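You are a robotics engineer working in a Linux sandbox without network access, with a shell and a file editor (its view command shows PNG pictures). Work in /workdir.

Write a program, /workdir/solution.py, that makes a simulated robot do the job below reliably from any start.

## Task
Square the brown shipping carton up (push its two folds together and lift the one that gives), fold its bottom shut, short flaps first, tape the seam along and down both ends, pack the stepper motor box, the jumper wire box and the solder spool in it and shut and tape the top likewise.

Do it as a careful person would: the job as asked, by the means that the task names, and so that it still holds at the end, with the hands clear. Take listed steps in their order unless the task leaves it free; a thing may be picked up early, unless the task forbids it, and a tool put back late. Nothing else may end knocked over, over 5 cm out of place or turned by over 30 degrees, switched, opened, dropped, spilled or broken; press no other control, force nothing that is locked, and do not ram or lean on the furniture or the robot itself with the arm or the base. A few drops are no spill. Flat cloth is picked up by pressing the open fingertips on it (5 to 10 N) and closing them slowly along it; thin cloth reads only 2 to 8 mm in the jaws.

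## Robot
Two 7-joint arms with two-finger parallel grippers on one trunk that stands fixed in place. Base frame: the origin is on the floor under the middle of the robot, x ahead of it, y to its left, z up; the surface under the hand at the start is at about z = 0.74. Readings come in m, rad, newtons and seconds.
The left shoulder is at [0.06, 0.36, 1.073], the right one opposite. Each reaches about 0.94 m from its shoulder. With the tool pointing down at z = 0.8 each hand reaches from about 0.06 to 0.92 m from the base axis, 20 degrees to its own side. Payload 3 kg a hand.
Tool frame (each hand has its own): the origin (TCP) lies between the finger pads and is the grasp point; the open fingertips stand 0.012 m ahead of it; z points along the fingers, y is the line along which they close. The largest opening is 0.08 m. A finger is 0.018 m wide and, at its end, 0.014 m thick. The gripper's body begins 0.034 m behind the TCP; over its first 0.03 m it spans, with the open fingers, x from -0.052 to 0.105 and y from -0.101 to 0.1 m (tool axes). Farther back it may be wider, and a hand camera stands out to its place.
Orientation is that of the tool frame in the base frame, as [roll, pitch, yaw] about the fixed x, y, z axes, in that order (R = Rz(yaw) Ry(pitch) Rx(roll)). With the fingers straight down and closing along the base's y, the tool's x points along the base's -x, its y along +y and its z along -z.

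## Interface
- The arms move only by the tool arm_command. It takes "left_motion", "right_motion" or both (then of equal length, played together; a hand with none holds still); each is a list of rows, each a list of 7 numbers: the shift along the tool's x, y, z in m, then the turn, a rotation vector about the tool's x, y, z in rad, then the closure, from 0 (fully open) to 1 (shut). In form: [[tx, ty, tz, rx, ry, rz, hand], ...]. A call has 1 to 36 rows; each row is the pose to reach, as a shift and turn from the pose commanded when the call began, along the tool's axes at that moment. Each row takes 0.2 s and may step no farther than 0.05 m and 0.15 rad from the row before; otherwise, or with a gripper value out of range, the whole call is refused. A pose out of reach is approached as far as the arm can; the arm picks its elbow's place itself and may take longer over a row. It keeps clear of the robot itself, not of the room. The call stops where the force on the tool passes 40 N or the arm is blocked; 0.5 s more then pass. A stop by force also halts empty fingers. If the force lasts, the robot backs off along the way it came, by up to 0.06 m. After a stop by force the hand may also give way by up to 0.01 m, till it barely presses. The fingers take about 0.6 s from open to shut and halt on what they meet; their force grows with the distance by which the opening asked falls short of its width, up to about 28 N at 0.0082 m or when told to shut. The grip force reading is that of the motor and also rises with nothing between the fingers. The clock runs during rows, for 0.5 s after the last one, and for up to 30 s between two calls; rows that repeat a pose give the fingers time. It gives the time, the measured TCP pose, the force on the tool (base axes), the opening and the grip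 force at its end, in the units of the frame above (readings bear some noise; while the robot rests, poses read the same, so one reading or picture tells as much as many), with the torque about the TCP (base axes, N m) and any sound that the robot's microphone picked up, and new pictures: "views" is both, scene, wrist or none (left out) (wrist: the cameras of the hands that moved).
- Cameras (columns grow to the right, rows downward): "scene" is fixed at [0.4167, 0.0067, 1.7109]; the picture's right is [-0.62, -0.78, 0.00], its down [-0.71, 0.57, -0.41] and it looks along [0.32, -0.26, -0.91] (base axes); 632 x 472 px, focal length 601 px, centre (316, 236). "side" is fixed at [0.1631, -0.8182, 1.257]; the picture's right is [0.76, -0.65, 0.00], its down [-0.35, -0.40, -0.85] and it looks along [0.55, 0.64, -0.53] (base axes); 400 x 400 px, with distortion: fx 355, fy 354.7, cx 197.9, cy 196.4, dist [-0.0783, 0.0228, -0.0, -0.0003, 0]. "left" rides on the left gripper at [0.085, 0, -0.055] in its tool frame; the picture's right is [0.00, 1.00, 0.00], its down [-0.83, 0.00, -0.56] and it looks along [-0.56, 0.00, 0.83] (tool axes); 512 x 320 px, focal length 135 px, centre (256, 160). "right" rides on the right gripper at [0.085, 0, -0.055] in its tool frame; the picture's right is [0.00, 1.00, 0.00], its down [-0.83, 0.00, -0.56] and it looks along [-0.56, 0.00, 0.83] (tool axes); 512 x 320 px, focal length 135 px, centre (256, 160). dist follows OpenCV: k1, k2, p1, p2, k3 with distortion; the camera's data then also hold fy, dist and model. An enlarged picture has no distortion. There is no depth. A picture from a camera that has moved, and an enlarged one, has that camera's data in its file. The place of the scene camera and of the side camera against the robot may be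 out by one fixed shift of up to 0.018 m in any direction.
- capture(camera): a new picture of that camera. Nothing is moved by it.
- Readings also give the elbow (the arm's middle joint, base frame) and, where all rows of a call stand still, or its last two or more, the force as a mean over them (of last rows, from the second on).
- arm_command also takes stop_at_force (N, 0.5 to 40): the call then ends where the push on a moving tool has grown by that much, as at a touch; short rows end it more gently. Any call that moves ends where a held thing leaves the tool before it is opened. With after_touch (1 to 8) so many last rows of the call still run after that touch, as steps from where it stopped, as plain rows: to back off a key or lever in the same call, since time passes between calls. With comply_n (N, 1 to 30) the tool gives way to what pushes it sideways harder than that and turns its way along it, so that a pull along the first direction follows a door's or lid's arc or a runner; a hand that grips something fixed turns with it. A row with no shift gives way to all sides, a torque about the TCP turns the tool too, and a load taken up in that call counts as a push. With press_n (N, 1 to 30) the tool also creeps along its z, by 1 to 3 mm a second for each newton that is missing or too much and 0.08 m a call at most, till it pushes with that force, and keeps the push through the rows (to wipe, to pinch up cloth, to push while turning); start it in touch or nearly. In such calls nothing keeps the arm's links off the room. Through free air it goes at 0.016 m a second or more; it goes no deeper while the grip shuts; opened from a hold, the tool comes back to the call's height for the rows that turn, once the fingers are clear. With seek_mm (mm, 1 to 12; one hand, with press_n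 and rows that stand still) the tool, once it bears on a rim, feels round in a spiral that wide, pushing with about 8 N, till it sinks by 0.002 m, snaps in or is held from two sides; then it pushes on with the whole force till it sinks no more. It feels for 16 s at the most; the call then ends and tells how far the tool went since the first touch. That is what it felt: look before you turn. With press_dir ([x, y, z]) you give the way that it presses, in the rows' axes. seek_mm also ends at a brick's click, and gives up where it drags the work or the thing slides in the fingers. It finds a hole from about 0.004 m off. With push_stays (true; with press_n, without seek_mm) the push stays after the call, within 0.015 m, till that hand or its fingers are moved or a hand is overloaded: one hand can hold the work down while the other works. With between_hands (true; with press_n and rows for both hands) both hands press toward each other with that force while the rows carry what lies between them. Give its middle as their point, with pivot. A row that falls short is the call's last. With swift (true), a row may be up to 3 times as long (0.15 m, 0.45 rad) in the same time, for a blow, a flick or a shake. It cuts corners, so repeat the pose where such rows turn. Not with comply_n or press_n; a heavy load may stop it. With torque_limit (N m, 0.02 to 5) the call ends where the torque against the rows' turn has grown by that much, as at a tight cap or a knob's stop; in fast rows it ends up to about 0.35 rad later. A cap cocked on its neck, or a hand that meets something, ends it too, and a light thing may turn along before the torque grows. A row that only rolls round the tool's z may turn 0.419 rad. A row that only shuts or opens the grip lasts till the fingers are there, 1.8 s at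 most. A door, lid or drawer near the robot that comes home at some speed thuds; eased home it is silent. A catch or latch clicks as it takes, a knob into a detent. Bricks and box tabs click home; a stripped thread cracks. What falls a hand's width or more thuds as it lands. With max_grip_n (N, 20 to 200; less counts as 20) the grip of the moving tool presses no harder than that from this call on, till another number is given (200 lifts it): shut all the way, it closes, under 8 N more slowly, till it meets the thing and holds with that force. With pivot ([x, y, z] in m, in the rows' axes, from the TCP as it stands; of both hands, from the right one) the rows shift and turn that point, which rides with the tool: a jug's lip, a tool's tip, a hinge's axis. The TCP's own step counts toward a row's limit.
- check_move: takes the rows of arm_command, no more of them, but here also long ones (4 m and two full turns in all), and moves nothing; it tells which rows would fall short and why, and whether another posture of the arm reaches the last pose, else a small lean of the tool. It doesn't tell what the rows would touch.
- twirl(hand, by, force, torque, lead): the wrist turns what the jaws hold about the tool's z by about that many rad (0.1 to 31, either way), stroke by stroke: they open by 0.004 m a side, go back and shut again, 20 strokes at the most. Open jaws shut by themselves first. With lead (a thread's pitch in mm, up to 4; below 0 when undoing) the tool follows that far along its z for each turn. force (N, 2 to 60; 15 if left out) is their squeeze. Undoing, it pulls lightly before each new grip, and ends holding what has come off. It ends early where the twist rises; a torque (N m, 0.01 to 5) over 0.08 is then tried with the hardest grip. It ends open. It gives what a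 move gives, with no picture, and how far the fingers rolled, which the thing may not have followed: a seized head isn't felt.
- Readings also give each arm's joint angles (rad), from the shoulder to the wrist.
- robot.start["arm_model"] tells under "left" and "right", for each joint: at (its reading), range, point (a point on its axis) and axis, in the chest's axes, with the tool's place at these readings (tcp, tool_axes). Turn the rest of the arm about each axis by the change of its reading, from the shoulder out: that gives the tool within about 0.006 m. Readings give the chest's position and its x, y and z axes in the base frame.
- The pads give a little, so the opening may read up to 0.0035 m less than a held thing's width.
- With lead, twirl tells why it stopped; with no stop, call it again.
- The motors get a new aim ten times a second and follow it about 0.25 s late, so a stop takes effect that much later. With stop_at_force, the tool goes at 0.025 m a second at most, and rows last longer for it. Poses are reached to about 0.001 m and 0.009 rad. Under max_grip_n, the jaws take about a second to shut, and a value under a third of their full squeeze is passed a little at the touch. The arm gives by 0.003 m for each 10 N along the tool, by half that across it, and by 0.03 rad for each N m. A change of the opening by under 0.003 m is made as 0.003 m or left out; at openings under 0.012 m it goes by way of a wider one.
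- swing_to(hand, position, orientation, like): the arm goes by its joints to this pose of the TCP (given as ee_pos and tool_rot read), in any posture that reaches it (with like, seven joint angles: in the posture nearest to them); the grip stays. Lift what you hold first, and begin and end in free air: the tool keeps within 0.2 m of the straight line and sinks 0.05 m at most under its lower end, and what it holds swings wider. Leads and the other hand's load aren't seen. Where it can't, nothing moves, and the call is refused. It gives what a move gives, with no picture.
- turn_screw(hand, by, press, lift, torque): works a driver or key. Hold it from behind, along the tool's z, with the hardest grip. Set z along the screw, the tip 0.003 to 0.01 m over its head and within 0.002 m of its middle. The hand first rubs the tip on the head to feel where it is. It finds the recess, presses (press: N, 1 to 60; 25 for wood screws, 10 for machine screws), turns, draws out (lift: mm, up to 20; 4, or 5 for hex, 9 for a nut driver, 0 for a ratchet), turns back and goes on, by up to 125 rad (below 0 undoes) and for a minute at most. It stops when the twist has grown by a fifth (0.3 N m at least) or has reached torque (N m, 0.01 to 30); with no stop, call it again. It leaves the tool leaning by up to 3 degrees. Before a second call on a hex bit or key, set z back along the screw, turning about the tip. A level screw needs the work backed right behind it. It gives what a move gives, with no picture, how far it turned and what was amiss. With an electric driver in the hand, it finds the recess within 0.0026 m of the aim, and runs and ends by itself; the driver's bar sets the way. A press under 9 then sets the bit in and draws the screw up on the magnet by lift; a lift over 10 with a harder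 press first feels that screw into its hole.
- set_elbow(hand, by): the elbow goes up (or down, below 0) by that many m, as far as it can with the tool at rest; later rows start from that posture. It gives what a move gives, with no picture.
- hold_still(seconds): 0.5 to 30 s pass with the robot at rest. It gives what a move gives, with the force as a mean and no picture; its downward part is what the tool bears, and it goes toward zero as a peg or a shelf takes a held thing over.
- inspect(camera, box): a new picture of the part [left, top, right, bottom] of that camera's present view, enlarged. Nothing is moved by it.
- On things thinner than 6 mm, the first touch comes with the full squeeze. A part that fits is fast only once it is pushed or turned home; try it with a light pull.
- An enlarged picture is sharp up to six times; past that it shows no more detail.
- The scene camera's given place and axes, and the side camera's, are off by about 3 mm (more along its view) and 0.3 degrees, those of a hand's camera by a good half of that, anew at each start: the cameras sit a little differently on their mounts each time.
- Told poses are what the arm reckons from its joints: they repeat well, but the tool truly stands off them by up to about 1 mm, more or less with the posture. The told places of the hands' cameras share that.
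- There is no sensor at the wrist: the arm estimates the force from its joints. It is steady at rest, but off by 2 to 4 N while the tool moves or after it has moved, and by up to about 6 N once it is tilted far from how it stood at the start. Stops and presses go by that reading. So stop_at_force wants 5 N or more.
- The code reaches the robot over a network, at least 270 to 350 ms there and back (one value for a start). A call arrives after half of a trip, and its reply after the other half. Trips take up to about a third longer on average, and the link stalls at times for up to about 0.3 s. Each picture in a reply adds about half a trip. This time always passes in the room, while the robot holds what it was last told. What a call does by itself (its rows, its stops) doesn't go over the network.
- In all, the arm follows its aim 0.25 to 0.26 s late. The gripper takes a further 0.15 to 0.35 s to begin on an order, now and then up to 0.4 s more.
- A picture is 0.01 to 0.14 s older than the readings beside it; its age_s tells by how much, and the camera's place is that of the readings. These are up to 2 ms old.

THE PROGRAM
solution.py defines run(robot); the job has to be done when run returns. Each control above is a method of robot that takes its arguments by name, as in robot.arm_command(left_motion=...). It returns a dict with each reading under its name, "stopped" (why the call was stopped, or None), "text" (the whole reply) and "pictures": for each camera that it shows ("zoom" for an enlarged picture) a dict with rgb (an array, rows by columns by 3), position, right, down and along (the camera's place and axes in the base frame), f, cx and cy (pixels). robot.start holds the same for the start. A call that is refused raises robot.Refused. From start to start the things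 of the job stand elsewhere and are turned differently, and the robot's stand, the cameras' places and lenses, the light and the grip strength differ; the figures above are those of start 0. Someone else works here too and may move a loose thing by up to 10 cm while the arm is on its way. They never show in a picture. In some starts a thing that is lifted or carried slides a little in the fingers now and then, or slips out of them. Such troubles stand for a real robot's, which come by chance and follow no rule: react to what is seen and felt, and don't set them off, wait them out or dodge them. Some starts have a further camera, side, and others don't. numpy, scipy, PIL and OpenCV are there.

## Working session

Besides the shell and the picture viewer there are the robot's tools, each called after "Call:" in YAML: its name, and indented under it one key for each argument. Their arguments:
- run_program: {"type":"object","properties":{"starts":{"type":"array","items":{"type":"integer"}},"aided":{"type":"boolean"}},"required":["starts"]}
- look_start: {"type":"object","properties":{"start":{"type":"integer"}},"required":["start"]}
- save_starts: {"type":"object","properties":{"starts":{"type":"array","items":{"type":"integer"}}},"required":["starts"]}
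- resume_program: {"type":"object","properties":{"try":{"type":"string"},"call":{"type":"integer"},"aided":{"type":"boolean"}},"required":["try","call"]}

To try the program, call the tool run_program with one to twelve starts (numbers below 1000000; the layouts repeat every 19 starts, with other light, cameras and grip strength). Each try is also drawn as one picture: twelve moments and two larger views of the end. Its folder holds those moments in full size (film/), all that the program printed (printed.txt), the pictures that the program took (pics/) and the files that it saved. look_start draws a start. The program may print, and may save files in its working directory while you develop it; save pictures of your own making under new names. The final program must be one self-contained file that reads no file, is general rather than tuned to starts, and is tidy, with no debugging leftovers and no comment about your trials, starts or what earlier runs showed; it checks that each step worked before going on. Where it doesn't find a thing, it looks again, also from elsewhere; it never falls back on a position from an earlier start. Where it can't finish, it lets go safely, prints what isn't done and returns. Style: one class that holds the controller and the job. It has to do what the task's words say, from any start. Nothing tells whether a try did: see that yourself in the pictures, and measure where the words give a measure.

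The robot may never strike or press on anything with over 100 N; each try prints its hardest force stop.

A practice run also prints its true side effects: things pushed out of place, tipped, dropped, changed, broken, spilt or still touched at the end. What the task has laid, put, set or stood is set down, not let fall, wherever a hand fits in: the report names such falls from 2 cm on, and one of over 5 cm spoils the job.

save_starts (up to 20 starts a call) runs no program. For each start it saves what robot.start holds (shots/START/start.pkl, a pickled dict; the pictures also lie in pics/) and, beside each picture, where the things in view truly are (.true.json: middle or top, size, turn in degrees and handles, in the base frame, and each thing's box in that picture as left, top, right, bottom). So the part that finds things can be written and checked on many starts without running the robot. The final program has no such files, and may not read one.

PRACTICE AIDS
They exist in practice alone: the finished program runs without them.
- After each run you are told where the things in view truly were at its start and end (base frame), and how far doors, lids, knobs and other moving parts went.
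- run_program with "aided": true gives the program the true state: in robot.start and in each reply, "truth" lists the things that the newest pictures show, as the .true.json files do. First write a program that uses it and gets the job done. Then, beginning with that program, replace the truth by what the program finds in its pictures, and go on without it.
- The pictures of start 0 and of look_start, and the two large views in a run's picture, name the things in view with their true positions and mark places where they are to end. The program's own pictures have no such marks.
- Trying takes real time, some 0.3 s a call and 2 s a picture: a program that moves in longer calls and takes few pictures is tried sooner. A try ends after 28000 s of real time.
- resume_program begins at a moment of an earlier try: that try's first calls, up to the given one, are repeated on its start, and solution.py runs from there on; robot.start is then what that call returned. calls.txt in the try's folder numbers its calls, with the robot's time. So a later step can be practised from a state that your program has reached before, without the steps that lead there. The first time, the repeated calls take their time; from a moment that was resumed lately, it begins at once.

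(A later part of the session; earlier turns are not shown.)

```bash
cd /workdir; cat src/0_head.py src/6_job.py src/7_run.txt
```

```text
"""Square up a flat shipping carton, tape its bottom, pack three things in it and tape its top."""
from contextlib import suppress
from functools import cache, partial
from itertools import permutations, product

import cv2
import numpy as np
from scipy.optimize import minimize
from scipy.spatial.transform import Rotation

X, Y, Z = np.eye(3)
TABLE = 0.74
SIDES = {'left': 1, 'right': -1}
CAMERAS = ('scene', *SIDES)

# The carton, measured between the middles of its walls (m).
LENGTH, WIDTH, HEIGHT, FLAP, CARD = 0.223, 0.153, 0.101, 0.075, 0.003
FLAT_LENGTH, FLAT_WIDTH = 0.37, 0.25
RIM_BOTTOM_UP, RIM_UPRIGHT = TABLE + 0.177, TABLE + 0.103      # height of the long flaps' creases
SPREAD = -55.0                                                  # their angle when they have been bent outwards

# The tape gun lying on its plate: origin in the middle of its roll, x towards the roller.
GUN_GRIP, GUN_ROLLER, ROLLER_RADIUS = np.array([-0.075, -0.029, 0.0]), np.array([0.111, -0.0595, 0.0]), 0.012
GUN_LEAN = -17.0                                                # of the hand, so that the handle's tail bears against it
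GUN_RESTS = [(0, 0, 0.029), (90, 6, 0.06), (180, 0, 0.029),     # turn about the handle, pitch, height
             (270, -25, 0.054), (270, 0, 0.054), (270, 23, 0.054)]
CLEARING, GUN_YAW = np.array([0.6, -0.52, TABLE]), 5.0          # where there is room to turn the gun
GUN_WAY = np.array([0.55, -0.52, 0.97])
FAR_TAIL, NEAR_TAIL = 0.047, 0.038                              # the roller's ways on the end walls, which stop short of their middles

# The things to pack: size along the jaws, between them and upwards; the turn that leaves them alike.
JUMPER, SPOOL, STEPPER = 'jumper wire box', 'solder spool', 'stepper motor box'
GUN, FLAT, ON_END = 'tape gun', 'flat carton', 'carton on its end'
SIZES = {JUMPER: (0.105, 0.048, 0.030), SPOOL: (0.054, 0.054, 0.030), STEPPER: (0.050, 0.056, 0.048)}
SYMMETRY = {JUMPER: 180, SPOOL: 15, STEPPER: 90}
SURE = {JUMPER: 0.7, SPOOL: 0.45, STEPPER: 0.62, GUN: 0.6}         # the likeness from which a thing counts as seen
# They are stacked in the carton's middle, the only part that a hand can reach down into:
# place across the carton, height of what they stand on, lean of the hand.
STACK = {JUMPER: (0.008, 0.0035, 25), SPOOL: (0.034, 0.0335, 27), STEPPER: (-0.027, 0.0335, 4)}
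GRIP_DEPTH, CARRY_HEIGHT, LEANS = 0.006, TABLE + 0.245, (25, 15, 0, 35)
PARKING = {JUMPER: (0.78, 0.2), SPOOL: (0.68, 0.205), STEPPER: (0.74, 0.06)}

# The hand, and where both arms work well together.
TIP, FINGER_WIDTH, FINGER_THICKNESS, OPENING = 0.012, 0.018, 0.014, 0.08
HAND = np.array([(0, side * y, z, radius) for side in (1, -1) for y, z, radius in (     # as balls, in its own axes
    (0.047, 0.004, 0.01), (0.053, -0.016, 0.013), (0.088, -0.048, 0.015),
    (0.075, -0.062, 0.029), (0.045, -0.062, 0.029), (0.015, -0.062, 0.029))]
    + [(-0.038, 0, -0.06, 0.016), (0.087, 0.02, -0.055, 0.022), (0.087, -0.02, -0.055, 0.022)]
    + [(0, 0, z, 0.05) for z in (-0.12, -0.16, -0.2, -0.24)])
SHOULDER, UPPER_ARM, FOREARM, FOREARM_BULGE = np.array([0.06, 0.36, 1.073]), 0.326, 0.393, 0.075
WRIST, WRIST_OFFSET = 0.207, 0.088
STIFFNESS = 2700.0                                              # N per m that the arm gives
TURNING_PLACE, FLAT_PLACE = np.array([0.55, -0.15, TABLE]), np.array([0.555, -0.085, TABLE])
STATION, STATION_YAW = np.array([0.58, -0.04, TABLE]), 22.0
OPEN_CARTON = [(STATION, STATION_YAW, size) for size in ((0.23, 0.16, 0.177), (0.23, 0.28, 0.15))]
BACKDROP_X, BACKDROP_Y = 0.8, 0.15                              # the instruction card leans beyond this corner
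HOME = {'left': np.array([0.45, 0.25, 1.08]), 'right': np.array([0.45, -0.33, 1.08])}
LOOKOUTS = {'left': [(0.45, 0.25, 1.08), (0.62, 0.1, 1.1), (0.33, 0.36, 1.12)],
            'right': [(0.45, -0.33, 1.08), (0.5, -0.56, 1.05), (0.33, -0.42, 1.12)]}
POSTURE = {'left': [-0.1, -0.45, -0.1, 2.5, 0.0, 1.1, -0.2], 'right': [0.0, -0.5, 0.05, 2.5, 0.0, 1.1, 0.05]}


def unit(vector):
    return vector / np.linalg.norm(vector, axis=-1, keepdims=True)


def rot(axis, degrees):
    return cv2.Rodrigues(unit(axis) * np.radians(degrees))[0]


def sin(degrees):
    return np.sin(np.radians(degrees))


def cos(degrees):
    return np.cos(np.radians(degrees))


def wrap(degrees, period=360.0):
    """The same angle, within half a period of zero."""
    return (degrees + period / 2) % period - period / 2


def frame(z, x):
    """The tool's axes with the fingers along z and the camera towards x."""
    z = unit(z)
    x = unit(x - z * np.dot(x, z))
    return np.column_stack([x, np.cross(z, x), z])


def down(yaw, lean=0.0):
    """Fingers down; at yaw 0 the camera is on the robot's side. A lean raises the camera."""
    return rot(Z, yaw) @ frame(-Z, -X) @ rot(Y, lean)


def touching(point, normal, axes, closure):
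    """Where the TCP is when the foremost fingertip corner touches a face at this point."""
    half = OPENING * (1 - closure) / 2 + FINGER_THICKNESS
    x, y = -(axes.T @ normal)[:2]
    corner = [FINGER_WIDTH / 2 * np.clip(x / 0.1, -1, 1), half * np.clip(y / 0.1, -1, 1), TIP]
    return point - axes @ corner


def hand_yaw(hand, yaw):
    """The same yaw, counted within the range over which this wrist turns."""
    middle = -70 * SIDES[hand]
    return middle + wrap(yaw - middle)


def distance(points, box):
    """From points to a box that stands on the table: (place, yaw, (length, width, height))."""
    place, yaw, size = box
    outside = abs((points - place) @ rot(Z, yaw)) - np.array(size) * [0.5, 0.5, 1]
    return np.linalg.norm(np.maximum(outside, 0), axis=-1) + np.minimum(outside.max(axis=-1), 0)


def outline(name, places, yaw):
    """Points on the footprint of a thing at each of these places."""
    points = np.array(list(product((-0.5, 0, 0.5), (-0.5, 0, 0.5), [0]))) * SIZES[name]
    return places[..., None, :] + (points if name == SPOOL else points @ rot(Z, -yaw))


def grip_height(name):
    return Z * (SIZES[name][2] - GRIP_DEPTH)


def hand_clearance(tcp, axes, boxes):
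    balls = np.asarray(tcp)[..., None, :] + HAND[:, :3] @ axes.T
    return np.min([distance(balls, box) - HAND[:, 3] for box in boxes], axis=(0, -1))


def arm_in(hand, tcp, axes):
    """How far an arm with its elbow up is from being stretched, and points inside its forearm, which bulges on the inner side."""
    shoulder = elbow = SHOULDER * [1, SIDES[hand], 1]
    flange, raised, spans = tcp - axes[:, 2] * WRIST, Z + Y * SIDES[hand] * 0.3, []
    for _ in range(3):
        inward = unit((elbow - flange) @ axes[:, :2] @ axes[:, :2].T)
        wrist = flange + inward * WRIST_OFFSET
        way, span = unit(wrist - shoulder), np.linalg.norm(wrist - shoulder, axis=-1, keepdims=True)
        along = np.minimum((span ** 2 + UPPER_ARM ** 2 - FOREARM ** 2) / (2 * span), UPPER_ARM)
        elbow = shoulder + way * along + unit(raised - way * (way @ raised)[..., None]) * np.sqrt(UPPER_ARM ** 2 - along ** 2)
        spans.append(span[..., 0])
    bulge = np.cross(inward, axes[:, 2]) * SIDES[hand] * FOREARM_BULGE
    return UPPER_ARM + FOREARM - spans[0], np.array([wrist + (elbow - wrist) * part + aside for part in (0, 0.2) for aside in (0, bulge)])


def ease(hand, tcp, yaw, lean, boxes, caution=1.0):
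    """How much room and reach an arm has to spare in a pose, up to a comfortable amount; negative if none."""
    axes = down(yaw, lean)
    slack, forearm = arm_in(hand, tcp, axes)
    forearm = np.min([distance(forearm, box) for box in boxes], axis=(0, 1))
    balls = tcp[..., None, :] + HAND[:, :3] @ axes.T
    depth = np.where(balls[..., 1] - HAND[:, 3] < BACKDROP_Y, balls[..., 0] + HAND[:, 3] - (balls[..., 2] - TABLE) / 2, 0)
    free_to = np.maximum(BACKDROP_X, np.where(tcp[..., 1] < BACKDROP_Y + 0.02, tcp[..., 0] + 0.045, 0))
    winding = np.full_like(free_to, min((150 - abs(wrap(yaw + 70 * SIDES[hand]))) / 1000, 0.025))
    return np.minimum.reduce([slack - 0.008, forearm - 0.057, winding,
                              2 * hand_clearance(tcp, axes, boxes) - 0.004, (free_to - depth.max(axis=-1)) * caution])


@cache
def spots_to_pack_from(name, yaw):
    """The places beside the open carton where the left hand can take a thing up at this yaw."""
    places = block(np.arange(0.55, 0.865, 0.01), np.arange(-0.1, 0.215, 0.01), [TABLE])
    places = places[(places[:, 0] < BACKDROP_X - 0.025) | (places[:, 1] > BACKDROP_Y + 0.03)]
    return places[ease('left', places + grip_height(name), yaw, STACK[name][2], OPEN_CARTON) > 0.004]


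def flat_path(centre, angle):
    """The flat carton's poses on its way into place: drawn clear, turned, then pushed in."""
    turn = wrap(90 - angle)
    if abs(turn) < 8 and np.linalg.norm(centre - FLAT_PLACE) < 0.03:
        return [(centre, angle), (FLAT_PLACE, angle + turn)]
    turned = [(TURNING_PLACE, angle + np.clip(turn, -80, 80) * part) for part in np.linspace(0, 1, 13)]
    return ([(place, angle) for place in np.linspace(centre, TURNING_PLACE, 4)[:-1]] + turned
            + [(FLAT_PLACE, angle + turn)] * int(abs(turn) <= 80))


def gun_grip(place, yaw):
    return place + rot(Z, yaw) @ GUN_GRIP + Z * GUN_RESTS[0][2]


def gun_pose(centre, yaw, rim, along, height, tilt, aside=0.0):
    """The hand's pose that brings the hanging gun's roller to a point, given from the middle of the carton's top."""
    held = rot(Z, yaw) @ np.column_stack([-Z, X, -Y]) @ rot(Z, tilt)
    roller = centre + rot(Z, yaw) @ np.array([along, aside, rim - TABLE + CARD / 2 + height])
    return roller + held @ (GUN_GRIP - GUN_ROLLER), held @ down(0, GUN_LEAN)


def paced(speed, *pairs):
    """Waypoints of both hands, to be reached at this speed."""
    return [[(*pose, None, None)[:3] + (speed,) for pose in pair] for pair in pairs]



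    # ------------------------------------------------------------------ the job
    # Each stage first looks. It tells True if it sees its work done, and otherwise works on it.

    def lay_ready(self):
        """Moves the things out of the way, and then the flat carton into place."""
        centre, angle = self.flat = self.find_flat(self.flat)
        self.align_scene_camera(centre, angle)
        path = flat_path(centre, angle)
        self.flat_lane = [(*pose, (FLAT_LENGTH, FLAT_WIDTH, 0.013)) for pose in path + flat_path(*path[-1])]
        self.items = {name: self.find(name, ['left'], self.items.get(name)) for name in STACK}
        self.go_home()
        self.expect(FLAT, centre, angle)
        if self.in_the_way():
            self.make_way(self.in_the_way, self.flat_lane[:1], aside=True)
        elif abs(angle - 90) < 6 and np.linalg.norm(centre - FLAT_PLACE) < 0.012:
            return True
        elif np.linalg.norm((centre - SHOULDER)[:2]) > 0.77:
            self.drag_flat(centre, TURNING_PLACE)
            self.flat = TURNING_PLACE, angle
        else:
            self.turn_flat(centre, angle)
            self.flat = path[-1]

    def square_carton(self):
        offset = X * (FLAT_LENGTH - LENGTH) / 2
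        if self.lying is not None:
            middle, angle, wall = self.find_lying()
            if wall > 68:
                return True
            if wall > 12:
                return self.square_up(middle - rot(Z, angle) @ offset, angle, int(wall))
        if self.lay_ready():
            centre, angle = self.flat
            self.lying = (*(centre + rot(Z, angle) @ (offset + X * 0.015))[:2], angle, 80)
            self.square_up(centre, angle)

    def turn_bottom_up(self):
        if self.carton:
            with suppress(LookupError):
                return bool(self.find_standing(RIM_BOTTOM_UP, (0, 0)))
        middle, angle, wall = self.find_lying()
        self.carton = None
        middle = middle - rot(Z, angle) @ X * WIDTH * cos(wall) / 2 + Z * 0.0785
        self.roll_over(middle, angle - 90, 0.113, Z * 0.042, STATION + Z * 0.126, 0, 0.165, 0)
        self.carton = STATION, 90

    def line_up(self):
        centre, yaw, skew, _, _ = self.find_standing(RIM_BOTTOM_UP, (0, 0))
        if abs(yaw - STATION_YAW) < 6 and abs(skew) < 6 and np.linalg.norm(centre - STATION) < 0.02:
            return True
        self.swivel(centre, yaw, RIM_BOTTOM_UP)
        self.carton = STATION, STATION_YAW

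    def open_wide(self):
        centre, yaw, _, _, long = self.find_standing(RIM_UPRIGHT, (0, 0), (0, SPREAD))
        if long < -35:
            return True
        self.spread_long_flaps(centre, yaw, RIM_UPRIGHT)

    def shut_short_flaps(self, rim, long):
        centre, yaw, _, short, _ = self.find_standing(rim, (0, long), (88, long))
        if short > 55:
            return True
        self.fold_short_flaps(centre, yaw, rim)

    def shut_long_flaps(self, rim, long):
        centre, yaw, _, _, long = self.find_standing(rim, (88, long), (88, 42))
        if long > 25:
            return True
        self.fold_long_flaps(centre, yaw, rim, int(long) - 6)

    def lay_gun_ready(self, rim):
        """A gun that has fallen is drawn into the open, laid on its plate and turned so that it can be gripped."""
        centre, turned = self.carton
        place, yaw, turn = self.find_gun(['scene', 'right'], standing_carton(rim, *centre[:2], turned, 0, 88, 45)[0][1])
        if turn in (90, 270):
            self.topple_gun(place, yaw, turn)
        elif place[1] > -0.34 or abs(yaw - GUN_YAW) > 70 and np.linalg.norm(place - CLEARING) > 0.05:
            carton = centre, turned, (LENGTH + 0.01, WIDTH + 0.01, 0.22)
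            _, *grasp = max((ease('right', place + Z * 0.064, turn, lean, [carton], 0.1) + lean / 1e4, turn, lean)
                            for turn, lean in product(range(-60, 166, 15), (0, -12, -22)))
            self.slide_gun(place, [place - Y * 0.12] * bool(place[1] > -0.34) + [CLEARING], *grasp)
        elif abs(yaw - GUN_YAW) > 70 and not turn:
            self.steer_gun(place, yaw)
        elif turn:
            self.flip_gun(place, yaw)
        else:
            return True

    def tape_seam(self, rim):
        if not self.lay_gun_ready(rim):
            return False
        if self.taped == rim and (np.linalg.norm(self.gun[0] - self.gun_home[0]) > 0.025 or abs(self.gun[1] - self.gun_home[1]) > 15):
            self.take_gun()
            return self.put_gun_back()
        self.go_home()
        centre, yaw, _, _, long = self.find_standing(rim, (88, 40), (88, 88))
        if long > 75 and self.taped == rim:
            return True
        self.hold_flaps_shut(centre, yaw, rim)
        self.take_gun()
        if self.run_tape(centre, yaw, rim):
            self.taped = rim
        self.put_gun_back()

    def turn_upright(self):
        centre, yaw, *_ = self.find_standing(RIM_BOTTOM_UP, (90, 90))
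        self.roll_over(centre + Z * 0.126, yaw, 0.078, 0 * Z, STATION + Z * 0.113, STATION_YAW, 0.182, 15)
        self.expect(ON_END, STATION, STATION_YAW)
        self.roll_over(STATION + Z * 0.113, STATION_YAW, 0.078, Z * 0.01 - X * 0.03, STATION + Z * 0.052, STATION_YAW, 0.14, 15)
        self.carton = STATION, STATION_YAW
        self.go_home()
        return bool(self.find_standing(RIM_UPRIGHT, (0, 0)))

    def pack(self, name):
        self.find_standing(RIM_UPRIGHT, (0, SPREAD))
        if self.brought != name:
            carton = self.sought(*self.found)[0][1]
            self.items = {other: self.find(other, ['scene', 'left'], self.items[other], carton) for other in self.items}
            self.go_home()
            grasp = self.packing_grasp(name)
            if not grasp:
                return self.make_way(lambda: [] if self.packing_grasp(name) else [name], OPEN_CARTON, aside=False)
            self.take_item(name, *grasp)
            self.brought = name
            self.lower_into(name)
        self.brought = None
        if self.lies_inside(name):
            del self.items[name]
            return True

    def stages(self):
        closing = {rim: [(f"fold the {end}'s short flaps", partial(self.shut_short_flaps, rim, long)),
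                         (f"fold the {end}'s long flaps", partial(self.shut_long_flaps, rim, long)),
                         (f'tape the {end}', partial(self.tape_seam, rim))]
                   for rim, long, end in ((RIM_BOTTOM_UP, 0, 'bottom'), (RIM_UPRIGHT, SPREAD, 'top'))}
        return [('square the carton up', self.square_carton),
                ('turn it bottom up', self.turn_bottom_up), ('line it up', self.line_up), *closing[RIM_BOTTOM_UP],
                ('turn it upright', self.turn_upright), ("open the top's long flaps", self.open_wide),
                *((f'pack the {name}', partial(self.pack, name)) for name in STACK), *closing[RIM_UPRIGHT]]

    def back_off(self):
        """Sets down what the hands hold and takes them clear."""
        for hand, put_back in (('right', self.put_gun_back), ('left', self.put_item_back)) * 2:
            if self.holds(hand):
                with suppress(RuntimeError):
                    put_back()
        self.loaded.clear()
        self.move(**{hand: [(None, None, 0)] * 3 + [self.shifted(hand, Z * 0.1 * (self.aim[hand][0][2] < 1.03))] for hand in SIDES},
                  may_stop=True)
        self.go_home()

    def see_through(self, stage):
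        troubles = 0
        for _ in range(25):
            try:
                self.go_home()
                if stage():
                    return
            except (RuntimeError, self.robot.Refused) as trouble:
                print(f'Starting over, since {trouble}.')
                troubles += 1
                if troubles > 8:
                    break
                self.back_off()
        raise RuntimeError('it failed again and again')

    def do_job(self):
        stages = self.stages()
        try:
            self.go_home()
            self.learn_cameras()
            while stages:
                self.see_through(stages[0][1])
                del stages[0]
            self.go_home()
        except (RuntimeError, LookupError, self.robot.Refused) as trouble:
            with suppress(RuntimeError, self.robot.Refused):
                self.back_off()
            print(f'Stopped, since {trouble}. Not done:', '; '.join(name for name, _ in stages) or 'taking the hands home')


def run(robot):
    CartonPacker(robot).do_job()
```

```bash
cd /workdir; cat src/2_control.py src/3_vision.py
```

```text
class CartonPacker:
    """Controller and job. A waypoint is (position, axes, closure, speed); None or nothing keeps a part."""

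    def __init__(self, robot):
        self.robot = robot
        self.reading = robot.start
        self.aim = {hand: self.pose(hand) for hand in SIDES}
        self.closure = {hand: 1 - self.gap(hand) / OPENING for hand in SIDES}
        self.loaded, self.heard = set(), ''
        self.cameras, self.views, self.screens = {}, [], ()
        self.sought = self.found = self.flat = self.lying = self.carton = self.gun = self.gun_home = self.taken = self.brought = self.taped = None
        self.items, self.flat_lane = {}, []

    # ------------------------------------------------------------------ controller

    def call(self, control, **arguments):
        reply = getattr(self.robot, control)(**arguments)
        if 'left_ee_pos' in reply:
            self.reading = reply
        self.heard += ''.join(line for line in reply['text'].split('\n') if line.startswith('heard'))
        return reply

    def pose(self, hand):
        angles = self.reading[hand + '_tool_rot']
        return np.array(self.reading[hand + '_ee_pos']), Rotation.from_euler('xyz', angles).as_matrix()

    def gap(self, hand):
        return self.reading[hand + '_finger_gap']

    def force(self, hand):
        return np.array(self.reading[hand + '_force'])

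    def rows(self, paths, speed, turn):
        """Cuts the hands' paths into rows of equal timing."""
        now = {hand: (*self.aim[hand], self.closure[hand]) for hand in paths}
        rows = {hand: [] for hand in paths}
        for index in range(max(map(len, paths.values()))):
            steps, goals = 1, {}
            for hand, path in paths.items():
                given = (*path[min(index, len(path) - 1)], None, None, None)
                goal = tuple(old if new is None else new for old, new in zip(now[hand], given))
                twist = Rotation.from_matrix(now[hand][1].T @ goal[1]).as_rotvec()
                length = np.linalg.norm(goal[0] - now[hand][0]) / min(0.2 * (given[3] or speed), 0.049)
                steps = max(steps, int(np.ceil(max(length, np.linalg.norm(twist) / min(0.2 * turn, 0.148)) - 0.001)))
                goals[hand] = goal, twist
            for hand, (goal, twist) in goals.items():
                position, axes, _ = now[hand]
                for part in np.arange(1, steps + 1) / steps:
                    turned = axes @ Rotation.from_rotvec(twist * part).as_matrix()
                    rows[hand].append((position + (goal[0] - position) * part, turned, goal[2]))
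                now[hand] = goal
        return rows

    def move(self, left=None, right=None, speed=0.24, turn=0.74, may_stop=False, **options):
        """Moves through waypoints. Tells whether it got there; a stop raises unless may_stop."""
        paths = {hand: path if isinstance(path, list) else [path]
                 for hand, path in (('left', left), ('right', right)) if path is not None}
        rows = self.rows(paths, speed, turn)
        for first in range(0, max(map(len, rows.values())), 36):
            motions = {}
            for hand in paths:
                origin, base = self.aim[hand]
                motions[hand + '_motion'] = [
                    np.r_[base.T @ (position - origin), Rotation.from_matrix(base.T @ axes).as_rotvec(),
                          np.clip(closure, 0, 1)].tolist() for position, axes, closure in rows[hand][first:first + 36]]
            reply = self.call('arm_command', **motions, **options)
            trouble = reply['stopped'] or ('out of reach' in reply['text'] and 'a pose is out of reach')
            for hand in paths:
                position, axes, self.closure[hand] = rows[hand][first:first + 36][-1]
                self.aim[hand] = self.pose(hand) if trouble else (position, axes)
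            if reply['stopped']:
                self.aim = {hand: self.pose(hand) for hand in SIDES}
            if trouble and may_stop:
                return False
            if trouble:
                raise RuntimeError(f'a move was cut short ({trouble})')
        return True

    def move_both(self, pairs, **options):
        return self.move([pair[0] for pair in pairs], [pair[1] for pair in pairs], **options)

    def move_hand(self, hand, path, **options):
        return self.move(**{hand: path}, **options)

    def shifted(self, hand, shift):
        return (self.aim[hand][0] + shift,)

    def seize(self, hand, force):
        self.move_hand(hand, [(None, None, 1)] * 2, max_grip_n=force)
        self.loaded.add(hand)

    def release(self, hand, closure):
        self.loaded.discard(hand)
        self.move_hand(hand, [(None, None, closure)] * 2)

    def holds(self, hand):
        return hand in self.loaded and self.gap(hand) > 0.012

    def carry(self, hand, path):
        """Moves a hand that holds a thing, and makes sure that the thing comes along."""
        if self.holds(hand):
            self.move_hand(hand, path)
        if not self.holds(hand):
            raise RuntimeError('the thing is no longer in the fingers')

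    def swing(self, hand, position, axes, like):
        angles = Rotation.from_matrix(axes).as_euler('xyz')
        reply = self.call('swing_to', hand=hand, position=position.tolist(), orientation=angles.tolist(), like=like)
        self.aim[hand] = position, axes
        if reply['stopped']:
            self.aim = {hand: self.pose(hand) for hand in SIDES}
            raise RuntimeError(f'a swing was cut short ({reply["stopped"]})')

    def go_home(self, *hands):
        """Takes hands that are in free air back beside the work, in the arms' usual posture."""
        hands = [hand for hand in hands or SIDES if np.linalg.norm(self.aim[hand][0] - HOME[hand]) > 0.005]
        if hands:
            self.move(**{hand: ((self.aim[hand][0] + HOME[hand]) / 2 * (X + Y) + max(self.aim[hand][0][2], 1.03) * Z, None, 0)
                         for hand in hands})
        for hand in hands:
            self.swing(hand, HOME[hand], down(0), POSTURE[hand])

    def yaw(self, hand):
        closing = self.aim[hand][1] @ Y
        return hand_yaw(hand, np.degrees(np.arctan2(-closing[0], closing[1])))

    def turning(self, hand, position, yaw, lean=0.0, first_lean=0.0, start=None):
        """Waypoints to a pose with the fingers down, turning the way that the wrist allows."""
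        start, first, last = self.aim[hand][0] if start is None else start, self.yaw(hand), hand_yaw(hand, yaw)
        parts = np.linspace(0, 1, 2 + int(abs(last - first) / 60))[1:]
        return [(start + (position - start) * part, down(first + (last - first) * part, first_lean + (lean - first_lean) * part))
                for part in parts]

    # ------------------------------------------------------------------ looking

    def learn_cameras(self):
        """Notes each camera's colour cast and how it sits on its hand."""
        for name in CAMERAS:
            picture = self.call('capture', camera=name)['pictures'][name]
            self.cameras[name] = {key: picture[key] for key in ('position', 'right', 'down', 'along', 'f', 'cx', 'cy')}
            self.cameras[name].update(shift=np.zeros(3), cast=colour_cast(picture), size=picture['rgb'].shape[1::-1],
                                      pose=self.pose(name) if name in SIDES else None)

    def camera(self, name):
        camera = self.cameras[name]
        if name not in SIDES:
            return dict(camera, position=camera['position'] + camera['shift'])
        (then, first), (now, axes) = camera['pose'], self.pose(name)
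        turn = axes @ first.T
        return dict(camera, position=now + turn @ (camera['position'] - then),
                    **{key: turn @ camera[key] for key in ('right', 'down', 'along')})

    def robot_parts(self, camera):
        """The parts of the robot that can hide things from this camera."""
        parts = []
        for hand, side in SIDES.items():
            (tcp, axes), half = self.pose(hand), self.gap(hand) / 2
            tool = [np.r_[block((-0.011, 0.011), (way * (half - 0.001), way * (half + 0.016)), [0.013]),
                          block((-0.014, 0.014), (way * (half - 0.001), way * (half + 0.03)), [-0.036])] for way in (1, -1)]
            tool.append(block((-0.05, 0.026), (-0.104, 0.104), (-0.1, -0.034)))
            if hand != camera:
                tool += [block((0.03, 0.108), (-0.045, 0.045), (-0.08, -0.03)), block((-0.055, 0.055), (-0.055, 0.055), (-0.3, -0.1))]
                joints = tcp - axes[:, 2] * WRIST, self.reading[hand + '_elbow'], SHOULDER * [1, side, 1]
                bulks = [block(*[(-size, size)] * 3) + joint for size, joint in zip((0.07, 0.07, 0.065), joints)]
                bulks.append(block((-0.12, 0.12), (-0.12, 0.12), (-0.05, 0.05)) + joints[0] + unit(joints[1] - joints[0]) * 0.09)
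                parts += [np.vstack([bulks[0], bulks[1], bulks[3]]), np.vstack(bulks[1:3])]
            parts += [tcp + part @ axes.T for part in tool]
        eye = self.camera(camera)
        return [part for part in parts if ((part - eye['position']) @ eye['along']).max() > 0.03]

    def view(self, name, screens=(), around=None):
        """A new picture with its colour maps, blank where the robot or the screens hide things; enlarged round given points."""
        camera = self.camera(name)
        if around is None:
            picture, middle = self.call('capture', camera=name)['pictures'][name], STATION
        else:
            pixels, middle = np.clip(project(camera, around), 0, camera['size']), around.mean(axis=0)
            box = np.r_[pixels.min(axis=0), pixels.max(axis=0)].astype(int)
            if min(box[2:] - box[:2]) < 12:
                return None
            picture = self.call('inspect', camera=name, box=box.tolist())['pictures']['zoom']
        picture = dict(picture, position=picture['position'] + camera['shift'])
        scale = np.clip((middle - camera['position']) @ camera['along'], 0.08, None) / picture['f']
        free = 1 - silhouette(picture, [*self.robot_parts(name), *screens])
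        maps = {colour: values * free for colour, values in colour_maps(picture, camera['cast'], scale).items()}
        return dict(picture, scale=scale, free=free, **maps)

    def measure(self, model, guesses, steps, cameras, screens=()):
        """Fits a model that is near one of the guesses to enlarged pictures. Gives its parameters and their likeness."""
        guesses = np.atleast_2d(guesses)
        points = np.vstack([part for guess in guesses for _, parts in model(*guess) for part in parts])
        around = np.vstack([points + corner for corner in block((-0.04, 0.04), (-0.04, 0.04), [0])])
        views = self.views = [view for view in (self.view(name, screens, around) for name in cameras) if view]
        found = max((fit(views, model, guess, steps) for guess in guesses), key=lambda found: match(views, model(*found)))
        return found, likeness(views, model(*found))

    def search(self, model, rests, steps, camera, screens):
        """Seeks a model all over the table in one camera's picture. Gives its parameters and their likeness."""
        view = self.view(camera, screens)
        colour, parts = model(*STATION[:2], 0, *rests[0])[0]
        area = cv2.countNonZero(silhouette(view, parts))
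        _, _, stats, centres = cv2.connectedComponentsWithStats(np.uint8(view[colour] > 0))
        best = (None, 0)
        for centre, rest in product(centres[1:][(stats[1:, 4] > area / 8) & (stats[1:, 4] < area * 8)], rests):
            guesses = []
            for yaw in range(0, 360, 20):
                anchor = np.vstack(model(0, 0, yaw, *rest)[0][1]).mean(axis=0)
                guesses.append((*(back_project(view, centre + 0.5, anchor[2]) - anchor)[:2], yaw, *rest))
            guess = max(guesses, key=lambda guess: match([view], model(*guess)))
            if 0.25 < guess[0] < 1.05 and -0.95 < guess[1] < 0.33:
                found = fit([view], model, guess, steps)
                best = max(best, (found, likeness([view], model(*found))), key=lambda result: result[1])
        return best

    def locate(self, what, model, near, rests, steps, cameras, screens=()):
        """A model's parameters: x, y, yaw and the rest, for which there may be several guesses.

        They are measured near the given (place, yaw), else sought all over the table and from other places too.
        """
        def measured(*guesses):
            self.found, sure = self.measure(model, guesses, steps, cameras, screens)
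            return sure > enough

        self.sought, self.screens, enough = model, screens, SURE.get(what, 0.8)
        if near and measured(*((*near[0][:2], near[1], *rest) for rest in rests)):
            return self.found
        hands = [name for name in cameras if name in SIDES]
        for places in zip(*(LOOKOUTS[hand] for hand in hands)):
            self.go_home(*hands)
            self.move(**{hand: (np.array(place),) for hand, place in zip(hands, places)})
            for camera in ('scene', *hands):
                rough, sure = self.search(model, rests, steps, camera, screens)
                if sure > enough and measured(rough):
                    return self.found
        raise LookupError(f'the {what} is not to be seen')

    def find(self, name, cameras, near=None, screens=()):
        """The (place, yaw) of a thing that lies on the table."""
        x, y, yaw = self.locate(name, partial(placed, LOOKS[name]), near, [()], first_steps(name), cameras, screens)
        return np.array([x, y, TABLE]), yaw

    def find_gun(self, cameras, screens=()):
        """Measures the tape gun. Gives its place, its yaw and its turn about the handle."""
        x, y, yaw, turn, *_ = self.locate(GUN, resting_gun, self.gun, GUN_RESTS, (0.006, 0.006, 8, 0, 0, 0), cameras, screens)
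        self.gun = np.array([x, y, TABLE]), GUN_YAW + wrap(yaw - GUN_YAW)
        return *self.gun, turn

    def find_flat(self, near=None):
        """The flat carton's centre and the way from its raised fold to the other, told by the slots between its flaps."""
        def slot(angle):
            points = block(np.arange(0.02, 0.05, 0.001), np.r_[-0.115:-0.06:0.005, 0.065:0.12:0.005], [0.008])
            depth = 0
            for view in self.views:
                pixels = np.float32(project(view, centre + points @ rot(Z, -angle)) - 0.5).reshape(30, -1, 2)
                in_sight = cv2.remap(view['free'], pixels, None, cv2.INTER_NEAREST).all(axis=0)
                if in_sight.sum() > 4:
                    profile = np.median(cv2.remap(tints(view)[..., 2], pixels, None, cv2.INTER_LINEAR)[:, in_sight], axis=1)
                    depth += min(np.median(profile[:6]), np.median(profile[-6:])) - profile.min()
            return depth

        centre, yaw = self.find(FLAT, tuple(SIDES), near)
        return centre, 90 + wrap(max((yaw, yaw + 180), key=slot) - 90)

    def align_scene_camera(self, centre, angle):
        """Corrects the scene camera's place by the flat carton, as the hands' cameras have measured it."""
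        found, sure = self.measure(partial(placed, LOOKS[FLAT]), (*centre[:2], angle), first_steps(FLAT), ['scene'])
        shift = self.cameras['scene']['shift'] + np.r_[centre[:2] - found[:2], 0]
        if sure > 0.8 and np.linalg.norm(shift) < 0.03:
            self.cameras['scene']['shift'] = shift

    def find_lying(self):
        """Measures the carton on its side. Gives the middle of that side, its angle and that of the short walls."""
        x, y, angle, wall = self.lying = self.locate('carton', lying_carton, (self.lying, self.lying[2]), [self.lying[3:]],
                                                     (0.01, 0.01, 4, 10), CAMERAS)
        if abs(wrap(angle - 90)) > 90:
            angle, wall = angle + 180, 180 - wall
        return np.array([x, y, TABLE]), 90 + wrap(angle - 90), wall

    def find_standing(self, rim, *flaps):
        """Measures the standing carton, whose flaps should be at one of these (short, long) angles.

        Gives its centre, its yaw, its skew and the two angles.
        """
        x, y, yaw, *angles = self.locate('carton', partial(standing_carton, rim), self.carton, [(0, *angles) for angles in flaps],
                                         (0.008, 0.008, 4, 4, 15, 15), CAMERAS)
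        self.carton = np.array([x, y, TABLE]), self.carton[1] + wrap(yaw - self.carton[1], 180)
        return *self.carton, *angles

    def expect(self, name, place, yaw):
        self.sought, self.found, self.screens = partial(placed, HUES.get(name, LOOKS[name])), np.r_[place[:2], yaw], ()

    def confirm(self, cameras=CAMERAS, tolerance=0.01):
        """With hands about to touch the thing that was found last, makes sure that it is still there. Gives how far off it looks."""
        steps = np.r_[0.006, 0.006, np.zeros(len(self.found) - 2)]
        found, sure = self.measure(self.sought, self.found, steps, cameras, self.screens)
        offset, better = np.r_[found[:2] - self.found[:2], 0], sure - likeness(self.views, self.sought(*self.found))
        if sure < 0.5 or np.linalg.norm(offset) > tolerance and better > 0.03:
            raise RuntimeError('the thing has been moved')
        return offset
```

```bash
cd /workdir; cat src/4_steps.py
```

```text
    # ------------------------------------------------------------------ the flat carton

    def drag_flat(self, centre, goal):
        """Slides the flat carton to the goal under the right hand's open fingertips."""
        press, end = centre + Z * 0.019, goal + Z * 0.019
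        self.move(right=(press + Z * 0.15, down(0), 0))
        self.confirm()
        self.move(right=[(press + Z * 0.04,), (press + Z * 0.012, None, None, 0.07), (press, None, None, 0.015)])
        self.move(right=[(end,), (end + Z * 0.12,)], speed=0.12)

    def turn_flat(self, centre, angle):
        """Slides and turns the flat carton along its path under both hands' fingertips."""
        path = flat_path(centre, angle)
        middle = (path[0][1] + path[-1][1]) / 2

        def hands(place, turn, height):
            return [(place + rot(Z, turn - middle) @ Y * side * 0.1 + Z * height, down(turn - middle - side * 90), 0.7)
                    for side in SIDES.values()]

        self.move_both([hands(*path[0], 0.15), hands(*path[0], 0.09)])
        self.confirm()
        self.move_both(paced(0.1, hands(*path[0], 0.031)) + paced(0.015, hands(*path[0], 0.0195)))
        self.move_both([hands(*pose, 0.0195) for pose in path[1:]], speed=0.1)
        self.move_both([hands(*path[-1], 0.15)])

    def square_up(self, centre, angle, risen=0):
        """Pushes the two folds together, lifts the right one and bends the creases past square.

        centre is that of the carton when flat, risen the angle by which its short walls stand already.
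        """
        u = rot(Z, angle) @ X
        across = np.cross(Z, u)
        fixed = centre + u * FLAT_LENGTH / 2
        crease = fixed - u * 0.22
        upright = frame(-Z, u), frame(-Z, -u)

        def beside(clear, height):
            return [(centre + side * u * (FLAT_LENGTH / 2 + clear) + Z * height, axes, 0.3)
                    for side, axes in zip(SIDES.values(), upright)]

        def hands(wall, push=0.0):
            give = u * push / 2400
            tilt = rot(across, np.interp(wall, [20, 45], [0, 22]))
            room = max(0, 0.019 - 0.068 * cos(wall) / sin(wall)) + max(0, wall - 112) * 0.0012
            stop = fixed + u * (0.018 + room) - give + Z * 0.003 + tilt @ (Z * TIP - u * FINGER_WIDTH / 2)
            lean = rot(across, np.interp(wall, [55, 105], [0, 35]))
            fold = crease - u * (0.15 * cos(wall) + CARD * sin(wall)) + give + Z * (CARD + WIDTH * sin(wall))
            depth = np.interp(wall, [30, 80], [0.005, 0.017])
            return (stop, tilt @ upright[0]), (fold + lean @ (Z * (TIP - depth) - u * FINGER_WIDTH / 2), lean @ upright[1])

        if risen:
            for clear, height in ((0.04, 0.15), (0.03, 0)):
                self.move_both([[(tcp + side * u * clear + Z * height, axes, 0.3)
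                                 for side, (tcp, axes) in zip(SIDES.values(), hands(risen))]])
        else:
            self.move_both([beside(0.025, 0.15), beside(0.025, 0.08)])
            self.confirm()
            self.move_both([beside(0.025, 0.04)] + paced(0.05, beside(0.025, 0.015), beside(0.007, 0.015)))
            self.move_both([hands(2, 28)], speed=0.02)
            self.move_both([hands(wall, 28) for wall in range(3, 12)], speed=0.04)
        self.move_both([hands(wall, max(2, 28 * (12 / wall) ** 1.6)) for wall in range(min(max(12, risen), 60), 61, 2)], speed=0.05)
        self.move_both([hands(wall) for wall in (*range(63, 114, 3), *range(114, 135, 2))], speed=0.08)
        self.call('hold_still', seconds=2)
        self.move(right=[(hands(wall)[1][0] + Z * 0.0006 * (134 - wall),) for wall in range(134, 85, -4)], speed=0.1)
        self.move(left=self.shifted('left', u * 0.04 + Z * 0.2) + (upright[0],),
                  right=self.shifted('right', Z * 0.04 - u * 0.09) + (upright[1],))

    # ------------------------------------------------------------------ turning the carton

    def roll_over(self, centre, yaw, half, hold, goal, last_yaw, swing, lean):
        """Takes the carton between both hands and rolls it a quarter turn away from the robot.

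        half is half its size between the hands, hold the point pressed as seen from its centre,
        goal where that centre is set down and swing the height that it needs on the way.
        """
        def hands(middle, turn, roll, clear):
            axes = rot(Z, turn) @ rot(Y, roll)
            poses = []
            for side in SIDES.values():
                tool = frame(-side * Y * cos(lean) + X * sin(lean), -X)
                tcp = touching(hold + side * Y * (half + clear), side * Y, tool, 0.55)
                poses.append((middle + axes @ tcp, axes @ tool, 0.55))
            return poses

        high = [np.r_[point[:2], TABLE + swing] for point in (centre, goal)]
        self.move_both([hands(centre + Z * 0.1, yaw, 0, 0.07)])
        self.confirm()
        self.move_both([hands(centre, yaw, 0, 0.025)])
        free = self.force('left') - self.force('right')
        self.move_both([hands(centre, yaw, 0, -0.004)], speed=0.04)
        if (self.force('left') - self.force('right') - free) @ rot(Z, yaw) @ Y < 6:
            raise RuntimeError('the carton is not between the hands')
        self.move_both([hands(high[0], yaw, 0, -0.004)], speed=0.1)
        self.move_both([hands(high[0] + (high[1] - high[0]) * part, yaw + (last_yaw - yaw) * part, 90 * part, -0.004)
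                        for part in np.linspace(0, 1, 14)[1:]] + [hands(goal + Z * 0.012, last_yaw, 90, -0.004)], speed=0.15)
        self.move_both([hands(goal, last_yaw, 90, -0.004), hands(goal, last_yaw, 90, 0.006)], speed=0.03)
        self.move_both([hands(goal, last_yaw, 90, 0.04), hands(goal + Z * 0.1, last_yaw, 90, 0.07)])

    def swivel(self, centre, yaw, rim):
        """Lifts the carton by its short flaps, which holds it square, and turns it round to the station."""
        def hands(part, height, closure):
            turn, middle = yaw + (STATION_YAW - yaw) * part, centre + (STATION - centre) * part
            return [(middle + rot(Z, turn) @ (side * (X * LENGTH / 2 - Y * 0.015)) + Z * (rim - TABLE + height),
                     down(turn - side * 90), closure) for side in SIDES.values()]

        self.move(**{hand: self.turning(hand, pose[0], yaw - SIDES[hand] * 90) for hand, pose in zip(SIDES, hands(0, 0.14, 0))})
        self.confirm()
        self.move_both([hands(0, 0.1, 0.4), hands(0, 0.056, 0.4)], speed=0.12)
        self.move_both([hands(0, 0.056, 1)] * 2, max_grip_n=20)
        self.move_both([hands(part, 0.066, 1) for part in np.linspace(0, 1, 12)], speed=0.1)
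        self.move_both([hands(1, 0.056, 1)], speed=0.03)
        self.move_both([hands(1, 0.056, 0.6)] * 4 + [hands(1, 0.14, 0.6)])

    # ------------------------------------------------------------------ flaps

    def fold_short_flaps(self, centre, yaw, rim):
        """Pushes both short flaps in, and so far down that they stay level. The hands stand askew to fit between the long flaps."""
        def hands(inward, height, lean=6, apart=9):
            poses = []
            for side in SIDES.values():
                tool = rot(Z, yaw) @ rot(Y, side * lean) @ rot(X, -side * apart) @ down(-38 - side * 90)
                tips = np.array([side * (LENGTH / 2 - inward), -side * 0.012, rim - TABLE - CARD + height])
                poses.append((centre + rot(Z, yaw) @ tips - tool @ Z * TIP, tool, 1))
            return poses

        self.move(**{hand: self.turning(hand, pose[0], yaw - 38 - SIDES[hand] * 90, -10) + [pose] * 5
                     for hand, pose in zip(SIDES, hands(-0.04, 0.14))})
        self.confirm()
        self.move_both([hands(-0.04, 0.05)], speed=0.12)
        self.move_both([hands(-0.02, 0.05), hands(0.01, 0.045), hands(0.036, 0.035), hands(0.039, 0)], speed=0.06)
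        self.move_both([hands(0.039, -0.022, 6, 10), hands(0.034, -0.032, 2, 12), hands(0.029, -0.036, -3, 13)], speed=0.03, turn=0.15)
        self.call('hold_still', seconds=5)
        self.move_both([hands(0.039, -0.02), hands(0.036, 0.02), hands(0.02, 0.12)], speed=0.15)

    def on_long_flaps(self, centre, yaw, rim, angle, reach, tool, face, push=0.0, closure=0.0):
        """Both hands on the outer (face 1) or inner (face -1) faces of the long flaps."""
        axes = rot(Z, yaw)
        poses = []
        for side in SIDES.values():
            along = Z * cos(angle) - side * Y * sin(angle)
            normal = face * (side * Y * cos(angle) + Z * sin(angle))
            point = side * Y * WIDTH / 2 + Z * (rim - TABLE) + along * reach + normal * (CARD / 2 - push / STIFFNESS)
            poses.append((centre + axes @ touching(point, normal, tool(side), closure), axes @ tool(side), closure))
        return poses

    def spread_long_flaps(self, centre, yaw, rim):
        """Bends both long flaps outwards, so that a hand fits into the carton."""
        def hands(angle, reach=0.06, push=0.0):
            return self.on_long_flaps(centre, yaw, rim, angle, reach, lambda side: down(-side * 90, -20), -1, push)

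        self.move_both([hands(9, 0.14)])
        self.confirm()
        self.move_both([hands(17, 0.058)])
        self.move_both([hands(angle, 0.056, 5) for angle in range(0, -111, -10)], speed=0.08)
        self.move_both([hands(-70), hands(-35), hands(-25, 0.14)], speed=0.15)

    def fold_long_flaps(self, centre, yaw, rim, first):
        """Pushes both long flaps from the angle first until they lie shut."""
        def hands(angle, push=0.0):
            pitch = np.interp(angle, [60, 90], [60, 55])
            reach = np.interp(angle, [0, 30, 60, 90], [0.06, 0.055, 0.045, 0.04])
            return self.on_long_flaps(centre, yaw, rim, angle, reach, lambda side: down(side * 90, pitch), 1, push)

        self.move_both([[(p + Z * 0.1, axes, closure) for p, axes, closure in hands(first, -130)]])
        self.confirm()
        self.move_both([hands(first, -70)])
        self.move_both([hands(angle, 3) for angle in np.linspace(first, 30, 10)], speed=0.07)
        self.move_both([hands(angle, 8) for angle in range(40, 91, 10)], speed=0.06)
        self.move_both([hands(90, -130), [(p + Z * 0.1,) for p, _, _ in hands(10, -130)]], speed=0.15)

    def hold_flaps_shut(self, centre, yaw, rim):
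        """The left hand presses both long flaps shut at the carton's near end."""
        axes = down(yaw, -8)
        tcp = touching(centre + rot(Z, yaw) @ X * -0.09 + Z * (rim - TABLE + CARD / 2), Z, axes, 0)
        self.move(left=(tcp + Z * 0.11, axes, 0))
        self.confirm()
        self.move(left=(tcp + Z * 0.055,))
        self.move(left=[(tcp + Z * height, None, closure) for height, closure in (
            (0.042, 0.15), (0.032, 0.3), (0.02, 0.4), (-0.005, 0.45))], speed=0.035)

    # ------------------------------------------------------------------ tape

    def slide_gun(self, place, goals, yaw, lean):
        """Presses the right hand's fingertips on the side of the gun's roll and draws it along the goals."""
        press = touching(Z * 0.052, Z, down(yaw, lean), 0.55)
        self.move(right=self.turning('right', place + press + Z * 0.2, yaw, lean) + [(place + press + Z * 0.08, None, 0.55)])
        place = place + self.confirm(['right'], 0.02)
        self.move(right=[(place + press + Z * 0.015, None, None, 0.08), (place + press, None, None, 0.015)])
        self.move(right=[(goal + press,) for goal in goals], speed=0.08)
        self.move(right=self.shifted('right', Z * 0.15))
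        self.gun = goals[-1], self.gun[1]

    def steer_gun(self, place, yaw):
        """Grips the handle of the gun that lies on its plate, and turns it on the table."""
        backwards = 0 if -80 < yaw < 180 else 180
        turns = np.linspace(hand_yaw('right', yaw + backwards), GUN_YAW + backwards, 13)
        self.move(right=self.turning('right', gun_grip(place, yaw) + Z * 0.13, turns[0]))
        place = place + self.confirm(['right'], 0.02)
        self.move(right=[(gun_grip(place, yaw) + Z * 0.04, None, 0.2), (gun_grip(place, yaw), None, None, 0.06)])
        self.move(right=[(None, None, 1)] * 2, max_grip_n=20)
        self.move(right=[(gun_grip(place, turn - backwards), down(turn)) for turn in turns], turn=0.5)
        self.release('right', 0.2)
        self.move(right=self.shifted('right', Z * 0.12))
        self.gun = place, GUN_YAW

    def topple_gun(self, place, yaw, turn):
        """Pinches the roll of the gun that stands on edge, draws it into the open and lays it over onto its plate."""
        def hand(angle, height=0.108):
            tilt = rot(np.cross(Z, plate), angle)
            return CLEARING + plate * 0.029 + tilt @ (Z * height - plate * 0.029), tilt @ down(GUN_YAW)

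        first = 30 + wrap(yaw - 30, 180)
        plate = rot(Z, yaw - first + GUN_YAW + turn) @ X
        self.move(right=self.turning('right', place + Z * 0.26, first))
        place = place + self.confirm(['right'], 0.02)
        self.move(right=[(place + Z * 0.16,), (place + Z * 0.108, None, None, 0.06)])
        self.move(right=[(None, None, 1)] * 2, max_grip_n=20)
        self.move(right=[hand(angle) for angle in range(0, 46, 9)], speed=0.07, turn=0.5)
        self.release('right', 0)
        self.move(right=[hand(45, 0.17) + (None, 0.06), hand(0, 0.23)])
        self.gun = CLEARING + plate * 0.08, yaw - first + GUN_YAW

    def flip_gun(self, place, yaw):
        """Hangs the gun that lies plate up from its tail, and lays it down the other way, trailing its nose."""
        def hand(along, height, lean=0.0):
            return CLEARING + rot(Z, GUN_YAW) @ X * way * along + Z * height, down(GUN_YAW, -way * lean)

        tail = place + rot(Z, yaw) @ np.array([-0.167, 0.029, 0.029])
        first = 30 + wrap(yaw - 30, 180)
        way = -round(cos(yaw - first))
        self.move(right=self.turning('right', tail + Z * 0.2, first))
        tail = tail + self.confirm(['right'], 0.02)
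        self.move(right=[(tail + Z * 0.04, None, 0.2), (tail, None, None, 0.06)])
        self.move(right=[(None, None, 1)] * 2, max_grip_n=20)
        self.move(right=[((tail + place) / 2 + Z * 0.2,), (place + Z * 0.32,), hand(0.05, 0.32)], speed=0.1, turn=0.5)
        self.move(right=[(None, None, 1)] * 2, max_grip_n=200)
        self.move(right=[hand(0.05, 0.32, 28), hand(0.05, 0.283, 28), hand(-0.05, 0.245, 20), hand(-0.14, 0.15),
                         hand(-0.173, 0.045), hand(-0.175, 0.029) + (None, 0.03)], speed=0.08, turn=0.4)
        self.release('right', 0.2)
        self.move(right=self.shifted('right', Z * 0.15))
        self.gun = CLEARING, GUN_YAW + 90 - 90 * way

    def take_gun(self):
        """Looks at the gun from close by, grips its handle and lifts it."""
        above = gun_grip(*self.gun) + Z * 0.13
        self.move(right=(above, down(self.gun[1]), 0))
        place, yaw, turn = self.find_gun(['right'])
        grip = gun_grip(place, yaw)
        if turn or np.linalg.norm(grip + Z * 0.13 - self.aim['right'][0]) > 0.02:
            raise RuntimeError('the tape gun has been moved')
        self.gun_home = self.gun_home or self.gun
        self.move(right=[(grip + Z * 0.03, down(yaw, GUN_LEAN), 0.2), (grip + Z * 0.008, None, None, 0.06), (grip, None, None, 0.02)])
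        self.seize('right', 200)
        self.carry('right', [(grip + Z * 0.02, None, None, 0.05), (grip + Z * 0.07, None, None, 0.12)])

    def put_gun_back(self):
        grip, axes = gun_grip(*self.gun_home), down(self.gun_home[1], GUN_LEAN)
        hanging = [(GUN_WAY,), (GUN_WAY, axes)] * bool(self.aim['right'][1][2, 2] > -0.9)
        self.carry('right', hanging + [(grip + Z * 0.07, axes), (grip + Z * 0.015, None, None, 0.06), (grip, None, None, 0.025)])
        self.release('right', 0.2)
        self.move(right=self.shifted('right', Z * 0.12))
        self.gun = self.gun_home

    def run_tape(self, centre, yaw, rim):
        """Rolls tape up the far wall, along the seam and down the near wall, and cuts it there.

        Tells whether it was heard to run all the way in one piece.
        """
        axes = rot(Z, yaw)
        top = centre + Z * (rim - TABLE + CARD / 2)
        end, radius, sag = (LENGTH + CARD) / 2, ROLLER_RADIUS, 0.0

        def gun(along, height, tilt, aside=0.0):
            return gun_pose(centre, yaw, rim, along, height + sag, tilt, aside)

        def roll(*poses, speed=0.03):
            self.heard = ''
            self.move(right=[gun(*pose) for pose in poses], speed=speed)
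            return self.heard

        self.carry('right', [(GUN_WAY,), (GUN_WAY, gun(0, 0, 0)[1])])
        self.carry('right', [gun(0.05, 0.03, 0, -0.2), gun(end + 0.035, 0.03, 0) + (None, 0.12), gun(end + 0.03, -FAR_TAIL, 0)])
        weight = self.force('right')[2]
        for out in (0.002, -0.001, -0.004):
            if 'rip' in roll((end + out, -FAR_TAIL, 0), (end + out, -0.03, 3)):
                break
            roll((end + 0.025, -0.03, 3), (end + 0.025, -FAR_TAIL, 0), speed=0.06)
        else:
            raise RuntimeError('the tape does not take hold')
        sounds = [roll((end + out, -0.015, 6), (end + 0.002, 0.004, 14), (end, radius, 18),
                       (end - 0.022, radius, 20), (end - 0.022, radius - 0.002, 20))]
        sag = np.clip((self.force('right')[2] - weight - 7) / STIFFNESS, -0.003, 0.004)
        self.move(right=gun(end - 0.022, radius - 0.002, 20), speed=0.02)
        steady = axes @ down(-90, -35)
        edge = touching(top + axes @ np.array([0.02, WIDTH / 2 - 0.015, 0]), Z, steady, 0)
        self.move(left=[self.shifted('left', Z * 0.04 - axes @ X * 0.02), (top + axes @ np.array([-0.1, 0.14, 0.08]),),
                        (edge + axes @ Y * 0.06 + Z * 0.05, steady, 0), (edge + Z * 0.012,)])
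        self.move(left=(edge - Z * 0.006,), speed=0.03)
        sounds.append(roll((0.03, 0.008, 28), (0.04 - end, 0.007, 42), (-end, 0.007, 58), speed=0.07))
        sounds.append(roll(*((-end - out, height, tilt) for out, height, tilt in (
            (0.008, 0.006, 58), (0.016, 0.001, 60), (0.016, -0.004, 62), (0.003, -0.009, 65), (0.002, -0.028, 65)))))
        roll((-end - 0.002, -NEAR_TAIL, 65))
        for out, tilt in ((0.006, 38), (0.004, 30), (0.002, 22)):
            self.heard = ''
            self.move(right=gun(-end - out, -NEAR_TAIL, tilt), turn=0.3)
            if 'snap' in self.heard:
                break
        self.move(right=[gun(-end - 0.04, -NEAR_TAIL, tilt) + (None, 0.06), gun(-end - 0.04, 0.03, 30), gun(-0.05, 0.05, 0, -0.25)])
        self.move(left=[(edge + Z * 0.02,), (edge + axes @ Y * 0.06 + Z * 0.1,)])
        return all('rip' in sound and 'snap' not in sound for sound in sounds)
```

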